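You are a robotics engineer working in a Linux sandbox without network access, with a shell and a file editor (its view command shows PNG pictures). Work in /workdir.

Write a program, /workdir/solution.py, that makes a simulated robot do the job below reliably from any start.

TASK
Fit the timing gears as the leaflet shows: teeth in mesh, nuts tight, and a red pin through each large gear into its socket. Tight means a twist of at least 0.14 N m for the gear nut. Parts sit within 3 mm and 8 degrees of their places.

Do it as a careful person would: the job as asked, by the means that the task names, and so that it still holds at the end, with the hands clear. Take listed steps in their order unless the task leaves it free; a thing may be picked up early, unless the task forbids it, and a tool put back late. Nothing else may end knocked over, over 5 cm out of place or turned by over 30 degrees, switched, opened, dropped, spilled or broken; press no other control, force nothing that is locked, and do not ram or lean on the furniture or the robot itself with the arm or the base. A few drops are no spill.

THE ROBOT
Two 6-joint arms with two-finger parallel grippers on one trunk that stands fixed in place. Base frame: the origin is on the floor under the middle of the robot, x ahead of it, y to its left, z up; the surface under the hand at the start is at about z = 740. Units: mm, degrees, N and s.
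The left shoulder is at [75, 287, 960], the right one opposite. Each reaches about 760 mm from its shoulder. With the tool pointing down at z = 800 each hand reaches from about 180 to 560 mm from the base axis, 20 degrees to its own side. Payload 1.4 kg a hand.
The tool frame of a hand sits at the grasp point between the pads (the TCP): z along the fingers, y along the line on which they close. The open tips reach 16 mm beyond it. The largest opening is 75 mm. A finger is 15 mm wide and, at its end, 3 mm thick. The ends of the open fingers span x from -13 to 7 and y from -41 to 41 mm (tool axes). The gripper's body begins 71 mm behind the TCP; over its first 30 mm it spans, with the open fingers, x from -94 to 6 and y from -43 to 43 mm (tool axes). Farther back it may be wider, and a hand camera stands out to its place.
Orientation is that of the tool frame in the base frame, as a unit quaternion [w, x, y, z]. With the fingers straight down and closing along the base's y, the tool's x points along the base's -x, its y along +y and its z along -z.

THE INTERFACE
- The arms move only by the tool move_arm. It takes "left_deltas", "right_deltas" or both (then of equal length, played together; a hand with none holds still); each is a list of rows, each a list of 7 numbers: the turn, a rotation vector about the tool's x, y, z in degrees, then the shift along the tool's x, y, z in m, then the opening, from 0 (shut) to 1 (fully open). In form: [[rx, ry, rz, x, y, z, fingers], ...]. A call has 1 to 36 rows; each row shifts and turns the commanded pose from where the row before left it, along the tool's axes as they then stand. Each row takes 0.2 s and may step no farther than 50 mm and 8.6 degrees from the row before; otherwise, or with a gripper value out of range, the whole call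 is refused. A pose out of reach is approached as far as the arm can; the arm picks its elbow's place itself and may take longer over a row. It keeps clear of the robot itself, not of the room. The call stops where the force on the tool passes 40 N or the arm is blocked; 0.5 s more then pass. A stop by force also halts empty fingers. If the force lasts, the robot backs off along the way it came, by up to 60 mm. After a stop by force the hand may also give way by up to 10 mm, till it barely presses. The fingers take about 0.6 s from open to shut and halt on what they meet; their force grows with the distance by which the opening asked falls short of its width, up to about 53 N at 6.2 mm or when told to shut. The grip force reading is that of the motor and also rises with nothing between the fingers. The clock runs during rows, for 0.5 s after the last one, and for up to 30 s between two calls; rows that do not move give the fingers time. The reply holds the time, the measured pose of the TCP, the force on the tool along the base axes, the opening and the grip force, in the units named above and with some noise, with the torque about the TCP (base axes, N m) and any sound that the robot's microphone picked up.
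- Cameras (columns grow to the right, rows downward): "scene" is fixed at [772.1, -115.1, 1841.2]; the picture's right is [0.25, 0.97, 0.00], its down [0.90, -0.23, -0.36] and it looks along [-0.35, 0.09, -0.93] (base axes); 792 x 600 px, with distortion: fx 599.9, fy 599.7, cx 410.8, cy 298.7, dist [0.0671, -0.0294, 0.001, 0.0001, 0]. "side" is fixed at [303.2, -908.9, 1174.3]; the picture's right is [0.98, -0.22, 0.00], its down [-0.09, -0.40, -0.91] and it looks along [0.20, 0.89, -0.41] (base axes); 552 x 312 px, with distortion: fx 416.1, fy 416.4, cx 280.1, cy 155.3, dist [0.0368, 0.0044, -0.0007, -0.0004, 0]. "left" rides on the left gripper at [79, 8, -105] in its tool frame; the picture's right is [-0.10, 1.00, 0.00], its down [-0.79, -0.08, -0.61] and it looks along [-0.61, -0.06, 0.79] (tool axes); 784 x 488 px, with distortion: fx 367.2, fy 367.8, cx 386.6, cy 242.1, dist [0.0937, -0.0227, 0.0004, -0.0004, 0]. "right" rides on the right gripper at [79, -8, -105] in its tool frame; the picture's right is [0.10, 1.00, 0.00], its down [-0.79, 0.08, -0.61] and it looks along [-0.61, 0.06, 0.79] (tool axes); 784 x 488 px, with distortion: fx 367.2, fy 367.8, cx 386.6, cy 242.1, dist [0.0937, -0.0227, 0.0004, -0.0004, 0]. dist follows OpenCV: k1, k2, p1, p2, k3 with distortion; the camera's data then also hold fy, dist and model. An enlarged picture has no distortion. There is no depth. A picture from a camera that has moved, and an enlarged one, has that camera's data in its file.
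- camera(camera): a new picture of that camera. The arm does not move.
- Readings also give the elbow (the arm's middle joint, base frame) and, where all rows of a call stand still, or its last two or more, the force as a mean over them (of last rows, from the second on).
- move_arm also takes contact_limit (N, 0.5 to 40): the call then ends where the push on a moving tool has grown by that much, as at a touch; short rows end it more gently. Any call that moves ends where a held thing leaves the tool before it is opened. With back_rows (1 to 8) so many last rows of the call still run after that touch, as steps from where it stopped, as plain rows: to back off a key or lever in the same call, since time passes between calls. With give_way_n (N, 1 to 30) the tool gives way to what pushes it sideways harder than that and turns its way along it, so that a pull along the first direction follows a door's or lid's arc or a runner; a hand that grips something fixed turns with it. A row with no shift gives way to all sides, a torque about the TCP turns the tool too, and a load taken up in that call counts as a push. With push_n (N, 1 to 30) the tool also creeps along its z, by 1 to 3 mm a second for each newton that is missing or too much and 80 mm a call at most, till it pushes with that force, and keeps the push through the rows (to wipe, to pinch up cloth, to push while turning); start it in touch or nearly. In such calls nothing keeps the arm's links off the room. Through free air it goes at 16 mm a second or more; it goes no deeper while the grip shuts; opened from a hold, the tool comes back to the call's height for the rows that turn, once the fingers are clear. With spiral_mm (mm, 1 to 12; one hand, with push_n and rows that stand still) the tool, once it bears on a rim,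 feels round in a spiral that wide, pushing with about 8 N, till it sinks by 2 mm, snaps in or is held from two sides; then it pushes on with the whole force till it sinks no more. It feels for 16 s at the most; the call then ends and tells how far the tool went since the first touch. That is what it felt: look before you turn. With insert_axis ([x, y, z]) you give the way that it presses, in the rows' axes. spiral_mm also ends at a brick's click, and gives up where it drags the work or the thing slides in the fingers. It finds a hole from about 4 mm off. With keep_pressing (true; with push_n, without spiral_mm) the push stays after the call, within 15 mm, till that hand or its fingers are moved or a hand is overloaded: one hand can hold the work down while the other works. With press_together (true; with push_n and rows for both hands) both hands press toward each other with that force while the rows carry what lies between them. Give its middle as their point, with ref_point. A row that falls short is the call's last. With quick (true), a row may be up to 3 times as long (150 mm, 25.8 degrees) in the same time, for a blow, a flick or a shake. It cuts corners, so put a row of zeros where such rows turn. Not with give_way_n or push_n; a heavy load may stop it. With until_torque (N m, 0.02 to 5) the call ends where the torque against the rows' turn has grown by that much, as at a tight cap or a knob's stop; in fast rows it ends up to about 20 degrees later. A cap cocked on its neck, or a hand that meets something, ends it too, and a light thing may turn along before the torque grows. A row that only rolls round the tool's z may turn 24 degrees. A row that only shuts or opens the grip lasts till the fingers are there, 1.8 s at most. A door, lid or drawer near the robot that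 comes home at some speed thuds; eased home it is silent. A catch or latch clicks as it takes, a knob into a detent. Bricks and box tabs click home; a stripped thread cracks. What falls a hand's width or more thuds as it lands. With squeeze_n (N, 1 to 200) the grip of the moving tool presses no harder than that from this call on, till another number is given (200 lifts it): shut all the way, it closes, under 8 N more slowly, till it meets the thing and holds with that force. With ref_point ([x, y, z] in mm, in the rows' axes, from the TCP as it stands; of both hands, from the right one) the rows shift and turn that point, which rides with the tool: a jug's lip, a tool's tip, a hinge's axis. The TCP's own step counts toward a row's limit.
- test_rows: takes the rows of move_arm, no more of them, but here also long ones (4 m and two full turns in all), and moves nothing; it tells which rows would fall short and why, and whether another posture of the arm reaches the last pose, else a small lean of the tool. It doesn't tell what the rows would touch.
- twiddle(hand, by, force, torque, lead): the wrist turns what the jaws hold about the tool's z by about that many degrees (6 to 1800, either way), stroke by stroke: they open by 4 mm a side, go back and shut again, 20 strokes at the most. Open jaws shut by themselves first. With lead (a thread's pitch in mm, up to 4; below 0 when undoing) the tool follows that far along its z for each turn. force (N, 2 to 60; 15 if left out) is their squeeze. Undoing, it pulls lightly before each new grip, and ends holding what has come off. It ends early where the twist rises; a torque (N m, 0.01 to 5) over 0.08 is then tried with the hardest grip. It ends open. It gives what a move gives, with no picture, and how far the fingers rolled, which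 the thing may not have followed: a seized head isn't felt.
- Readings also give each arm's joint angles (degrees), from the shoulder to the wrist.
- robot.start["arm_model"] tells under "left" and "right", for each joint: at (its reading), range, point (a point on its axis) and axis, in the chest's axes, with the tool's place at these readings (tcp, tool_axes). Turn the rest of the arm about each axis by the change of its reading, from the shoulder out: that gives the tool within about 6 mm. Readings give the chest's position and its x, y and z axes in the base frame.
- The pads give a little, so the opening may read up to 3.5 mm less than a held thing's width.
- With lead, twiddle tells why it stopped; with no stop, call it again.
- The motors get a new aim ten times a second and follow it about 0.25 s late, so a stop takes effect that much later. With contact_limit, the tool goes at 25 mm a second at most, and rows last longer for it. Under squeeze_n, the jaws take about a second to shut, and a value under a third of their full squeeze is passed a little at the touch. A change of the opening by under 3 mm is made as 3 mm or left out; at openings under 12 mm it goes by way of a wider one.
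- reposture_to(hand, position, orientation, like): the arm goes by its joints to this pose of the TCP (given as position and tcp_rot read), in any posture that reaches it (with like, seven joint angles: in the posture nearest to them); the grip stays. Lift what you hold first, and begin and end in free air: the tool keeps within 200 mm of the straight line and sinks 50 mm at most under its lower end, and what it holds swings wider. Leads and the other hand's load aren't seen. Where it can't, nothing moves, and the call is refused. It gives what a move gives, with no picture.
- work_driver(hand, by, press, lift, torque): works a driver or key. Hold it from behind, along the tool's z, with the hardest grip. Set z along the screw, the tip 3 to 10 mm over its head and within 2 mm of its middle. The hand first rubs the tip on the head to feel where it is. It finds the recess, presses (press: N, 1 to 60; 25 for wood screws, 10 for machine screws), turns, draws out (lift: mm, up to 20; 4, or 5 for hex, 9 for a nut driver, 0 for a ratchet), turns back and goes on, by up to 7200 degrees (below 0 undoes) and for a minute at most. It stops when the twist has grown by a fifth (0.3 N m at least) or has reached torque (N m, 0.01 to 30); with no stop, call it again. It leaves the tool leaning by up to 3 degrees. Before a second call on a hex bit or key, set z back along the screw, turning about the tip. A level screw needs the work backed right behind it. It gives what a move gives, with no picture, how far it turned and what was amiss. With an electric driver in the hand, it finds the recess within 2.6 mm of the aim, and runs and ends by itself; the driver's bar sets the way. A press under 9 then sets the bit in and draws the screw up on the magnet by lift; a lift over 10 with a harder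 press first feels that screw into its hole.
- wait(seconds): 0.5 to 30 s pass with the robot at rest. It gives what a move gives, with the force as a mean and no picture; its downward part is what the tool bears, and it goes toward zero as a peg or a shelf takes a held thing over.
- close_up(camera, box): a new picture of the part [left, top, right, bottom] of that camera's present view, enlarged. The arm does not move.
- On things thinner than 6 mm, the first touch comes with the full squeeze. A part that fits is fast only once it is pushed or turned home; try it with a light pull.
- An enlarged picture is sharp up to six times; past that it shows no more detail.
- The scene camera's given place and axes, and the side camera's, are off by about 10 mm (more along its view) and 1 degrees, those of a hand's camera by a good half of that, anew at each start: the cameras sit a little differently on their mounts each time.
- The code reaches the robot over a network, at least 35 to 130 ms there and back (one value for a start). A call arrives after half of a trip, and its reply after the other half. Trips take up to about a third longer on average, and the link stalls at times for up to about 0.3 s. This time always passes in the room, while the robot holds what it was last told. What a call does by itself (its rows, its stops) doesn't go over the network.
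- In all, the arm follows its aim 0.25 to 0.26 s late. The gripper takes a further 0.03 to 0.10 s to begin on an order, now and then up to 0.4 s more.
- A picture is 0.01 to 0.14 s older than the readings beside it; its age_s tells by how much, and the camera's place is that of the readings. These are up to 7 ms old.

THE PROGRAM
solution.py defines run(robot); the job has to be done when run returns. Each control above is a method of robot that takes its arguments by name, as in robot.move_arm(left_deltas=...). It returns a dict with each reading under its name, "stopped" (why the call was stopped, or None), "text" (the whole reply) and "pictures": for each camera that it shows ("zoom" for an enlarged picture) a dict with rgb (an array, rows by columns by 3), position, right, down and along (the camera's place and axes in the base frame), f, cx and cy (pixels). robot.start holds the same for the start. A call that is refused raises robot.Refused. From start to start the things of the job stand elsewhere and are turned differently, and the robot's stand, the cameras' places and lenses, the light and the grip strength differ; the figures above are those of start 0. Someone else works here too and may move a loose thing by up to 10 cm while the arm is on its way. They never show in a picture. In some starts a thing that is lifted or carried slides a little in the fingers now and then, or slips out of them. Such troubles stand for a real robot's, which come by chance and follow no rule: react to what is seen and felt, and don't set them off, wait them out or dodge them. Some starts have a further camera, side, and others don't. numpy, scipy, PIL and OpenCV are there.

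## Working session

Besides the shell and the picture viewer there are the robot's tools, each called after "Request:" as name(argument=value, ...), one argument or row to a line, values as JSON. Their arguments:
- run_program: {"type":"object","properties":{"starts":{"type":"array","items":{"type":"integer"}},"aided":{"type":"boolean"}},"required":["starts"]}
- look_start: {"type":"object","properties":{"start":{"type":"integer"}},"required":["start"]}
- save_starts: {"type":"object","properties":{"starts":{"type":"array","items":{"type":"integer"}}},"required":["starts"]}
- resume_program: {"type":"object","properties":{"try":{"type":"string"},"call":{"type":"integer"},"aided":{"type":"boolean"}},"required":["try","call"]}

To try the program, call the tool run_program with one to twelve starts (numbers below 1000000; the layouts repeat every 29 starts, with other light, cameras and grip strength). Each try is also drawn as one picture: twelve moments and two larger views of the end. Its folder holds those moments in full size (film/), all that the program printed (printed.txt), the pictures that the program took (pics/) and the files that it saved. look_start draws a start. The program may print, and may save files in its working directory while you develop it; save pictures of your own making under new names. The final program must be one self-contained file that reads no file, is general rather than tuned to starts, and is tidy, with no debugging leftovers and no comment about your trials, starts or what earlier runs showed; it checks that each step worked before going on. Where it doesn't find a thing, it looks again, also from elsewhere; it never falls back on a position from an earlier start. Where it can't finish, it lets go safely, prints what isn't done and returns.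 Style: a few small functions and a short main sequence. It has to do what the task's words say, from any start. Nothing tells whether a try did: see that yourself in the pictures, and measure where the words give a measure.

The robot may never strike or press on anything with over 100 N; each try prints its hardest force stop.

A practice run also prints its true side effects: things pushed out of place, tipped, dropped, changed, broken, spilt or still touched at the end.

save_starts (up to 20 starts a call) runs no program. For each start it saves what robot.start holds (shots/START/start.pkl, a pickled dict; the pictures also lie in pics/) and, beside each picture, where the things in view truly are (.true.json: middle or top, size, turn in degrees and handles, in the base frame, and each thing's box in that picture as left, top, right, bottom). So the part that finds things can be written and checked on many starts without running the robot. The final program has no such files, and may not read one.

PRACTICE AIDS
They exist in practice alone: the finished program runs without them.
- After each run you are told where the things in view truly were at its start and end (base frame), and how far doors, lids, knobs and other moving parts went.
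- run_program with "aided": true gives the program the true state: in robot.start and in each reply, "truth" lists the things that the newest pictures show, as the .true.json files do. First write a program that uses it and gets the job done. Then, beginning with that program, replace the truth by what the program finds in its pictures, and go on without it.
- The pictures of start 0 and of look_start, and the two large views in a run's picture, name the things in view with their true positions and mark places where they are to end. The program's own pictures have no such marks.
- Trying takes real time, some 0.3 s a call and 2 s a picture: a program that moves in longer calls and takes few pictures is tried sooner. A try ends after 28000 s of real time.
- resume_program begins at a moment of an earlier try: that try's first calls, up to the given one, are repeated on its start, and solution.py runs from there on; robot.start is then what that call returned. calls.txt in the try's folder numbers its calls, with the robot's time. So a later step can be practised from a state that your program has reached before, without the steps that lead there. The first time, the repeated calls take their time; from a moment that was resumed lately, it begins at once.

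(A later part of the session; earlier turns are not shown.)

View /workdir/pics/final_retries.png

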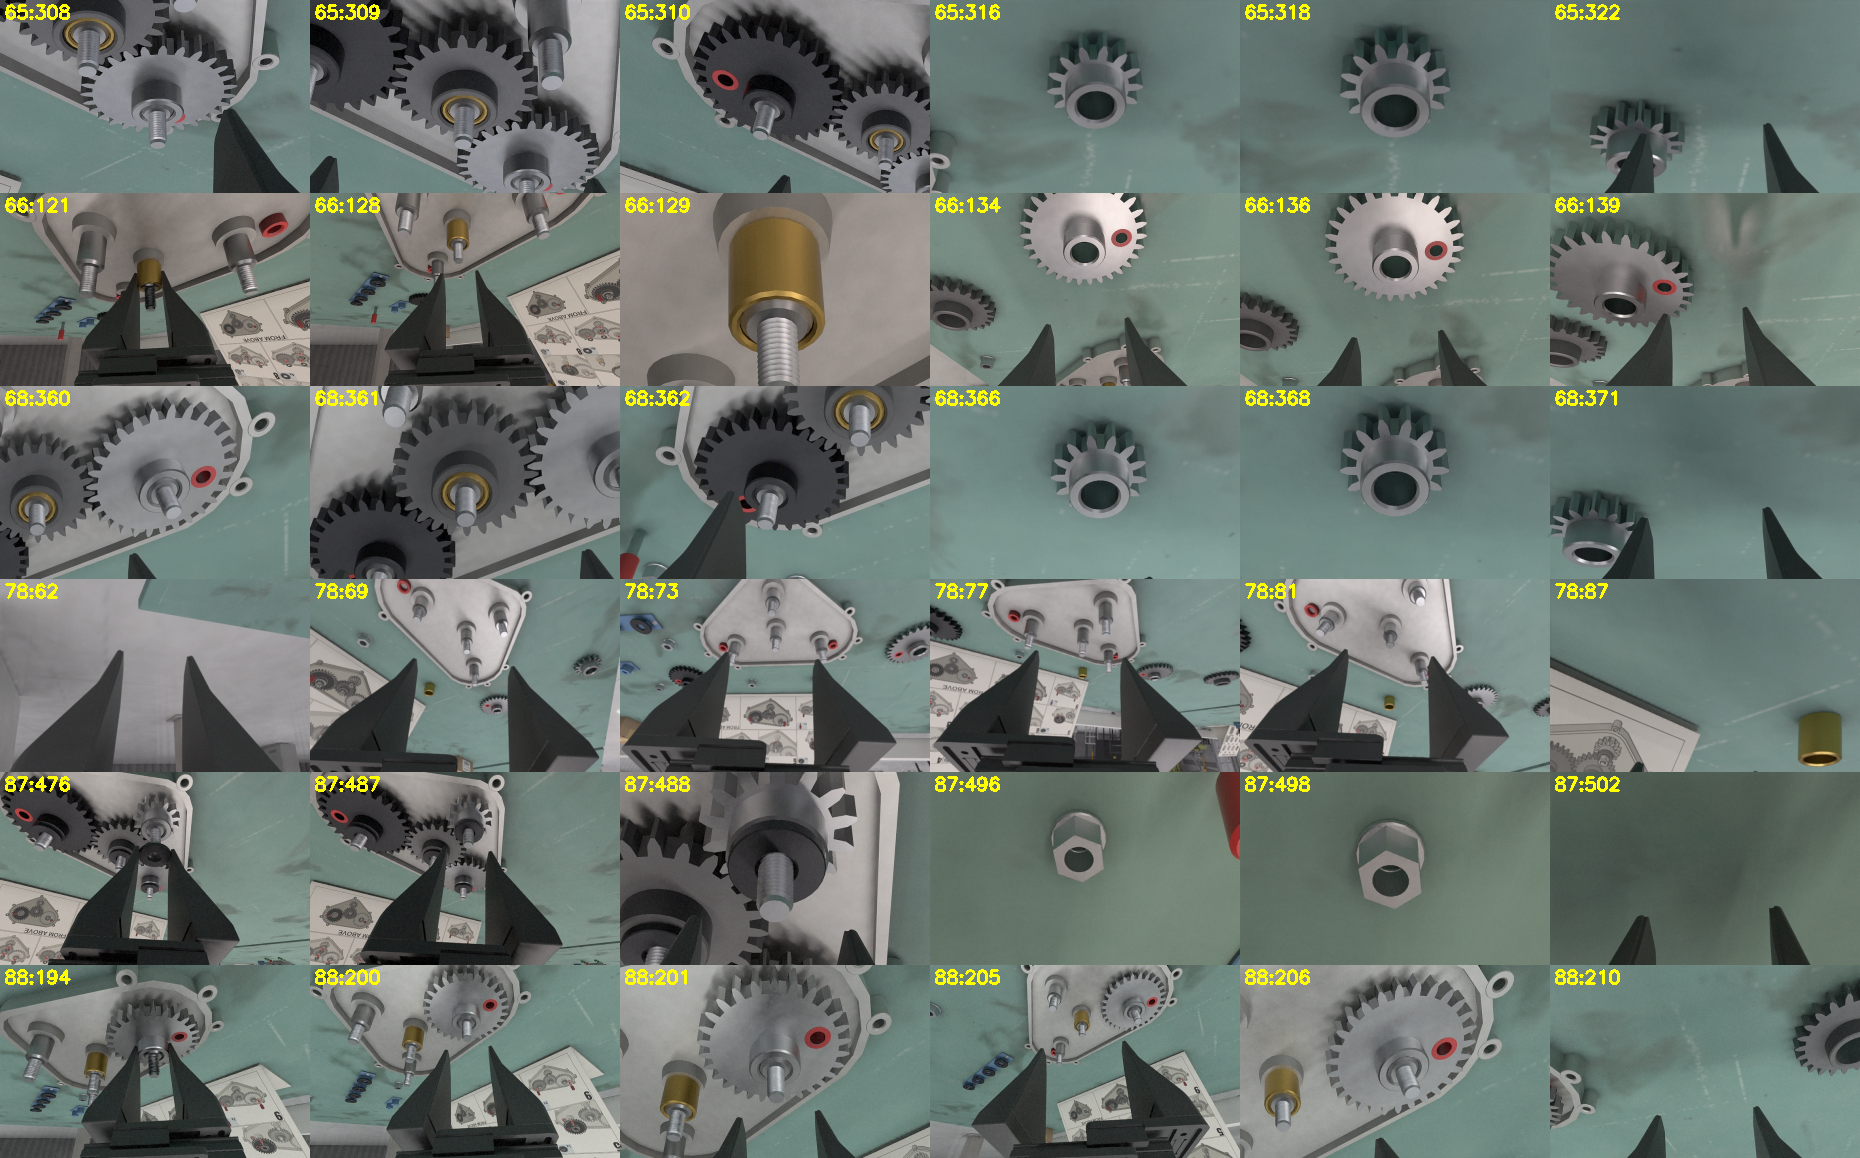

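```bash
cd /workdir; cmp solution.py runs/048_start88/solution.py && echo same; head -12 solution.py
```

```text
same
"""Fits the timing gears in the leaflet's order: bush, four gears, four washers, four nuts, two timing pins.

The cameras find the case and the parts by fitting their edges, and every look at the case also corrects what is
known of the soft arms. Each step is checked by eye or by feel, and tried anew if it has not worked. See run at the end.
"""
import itertools
from contextlib import suppress

import cv2
import numpy as np
from scipy.linalg import block_diag
from scipy.spatial.transform import Rotation
```

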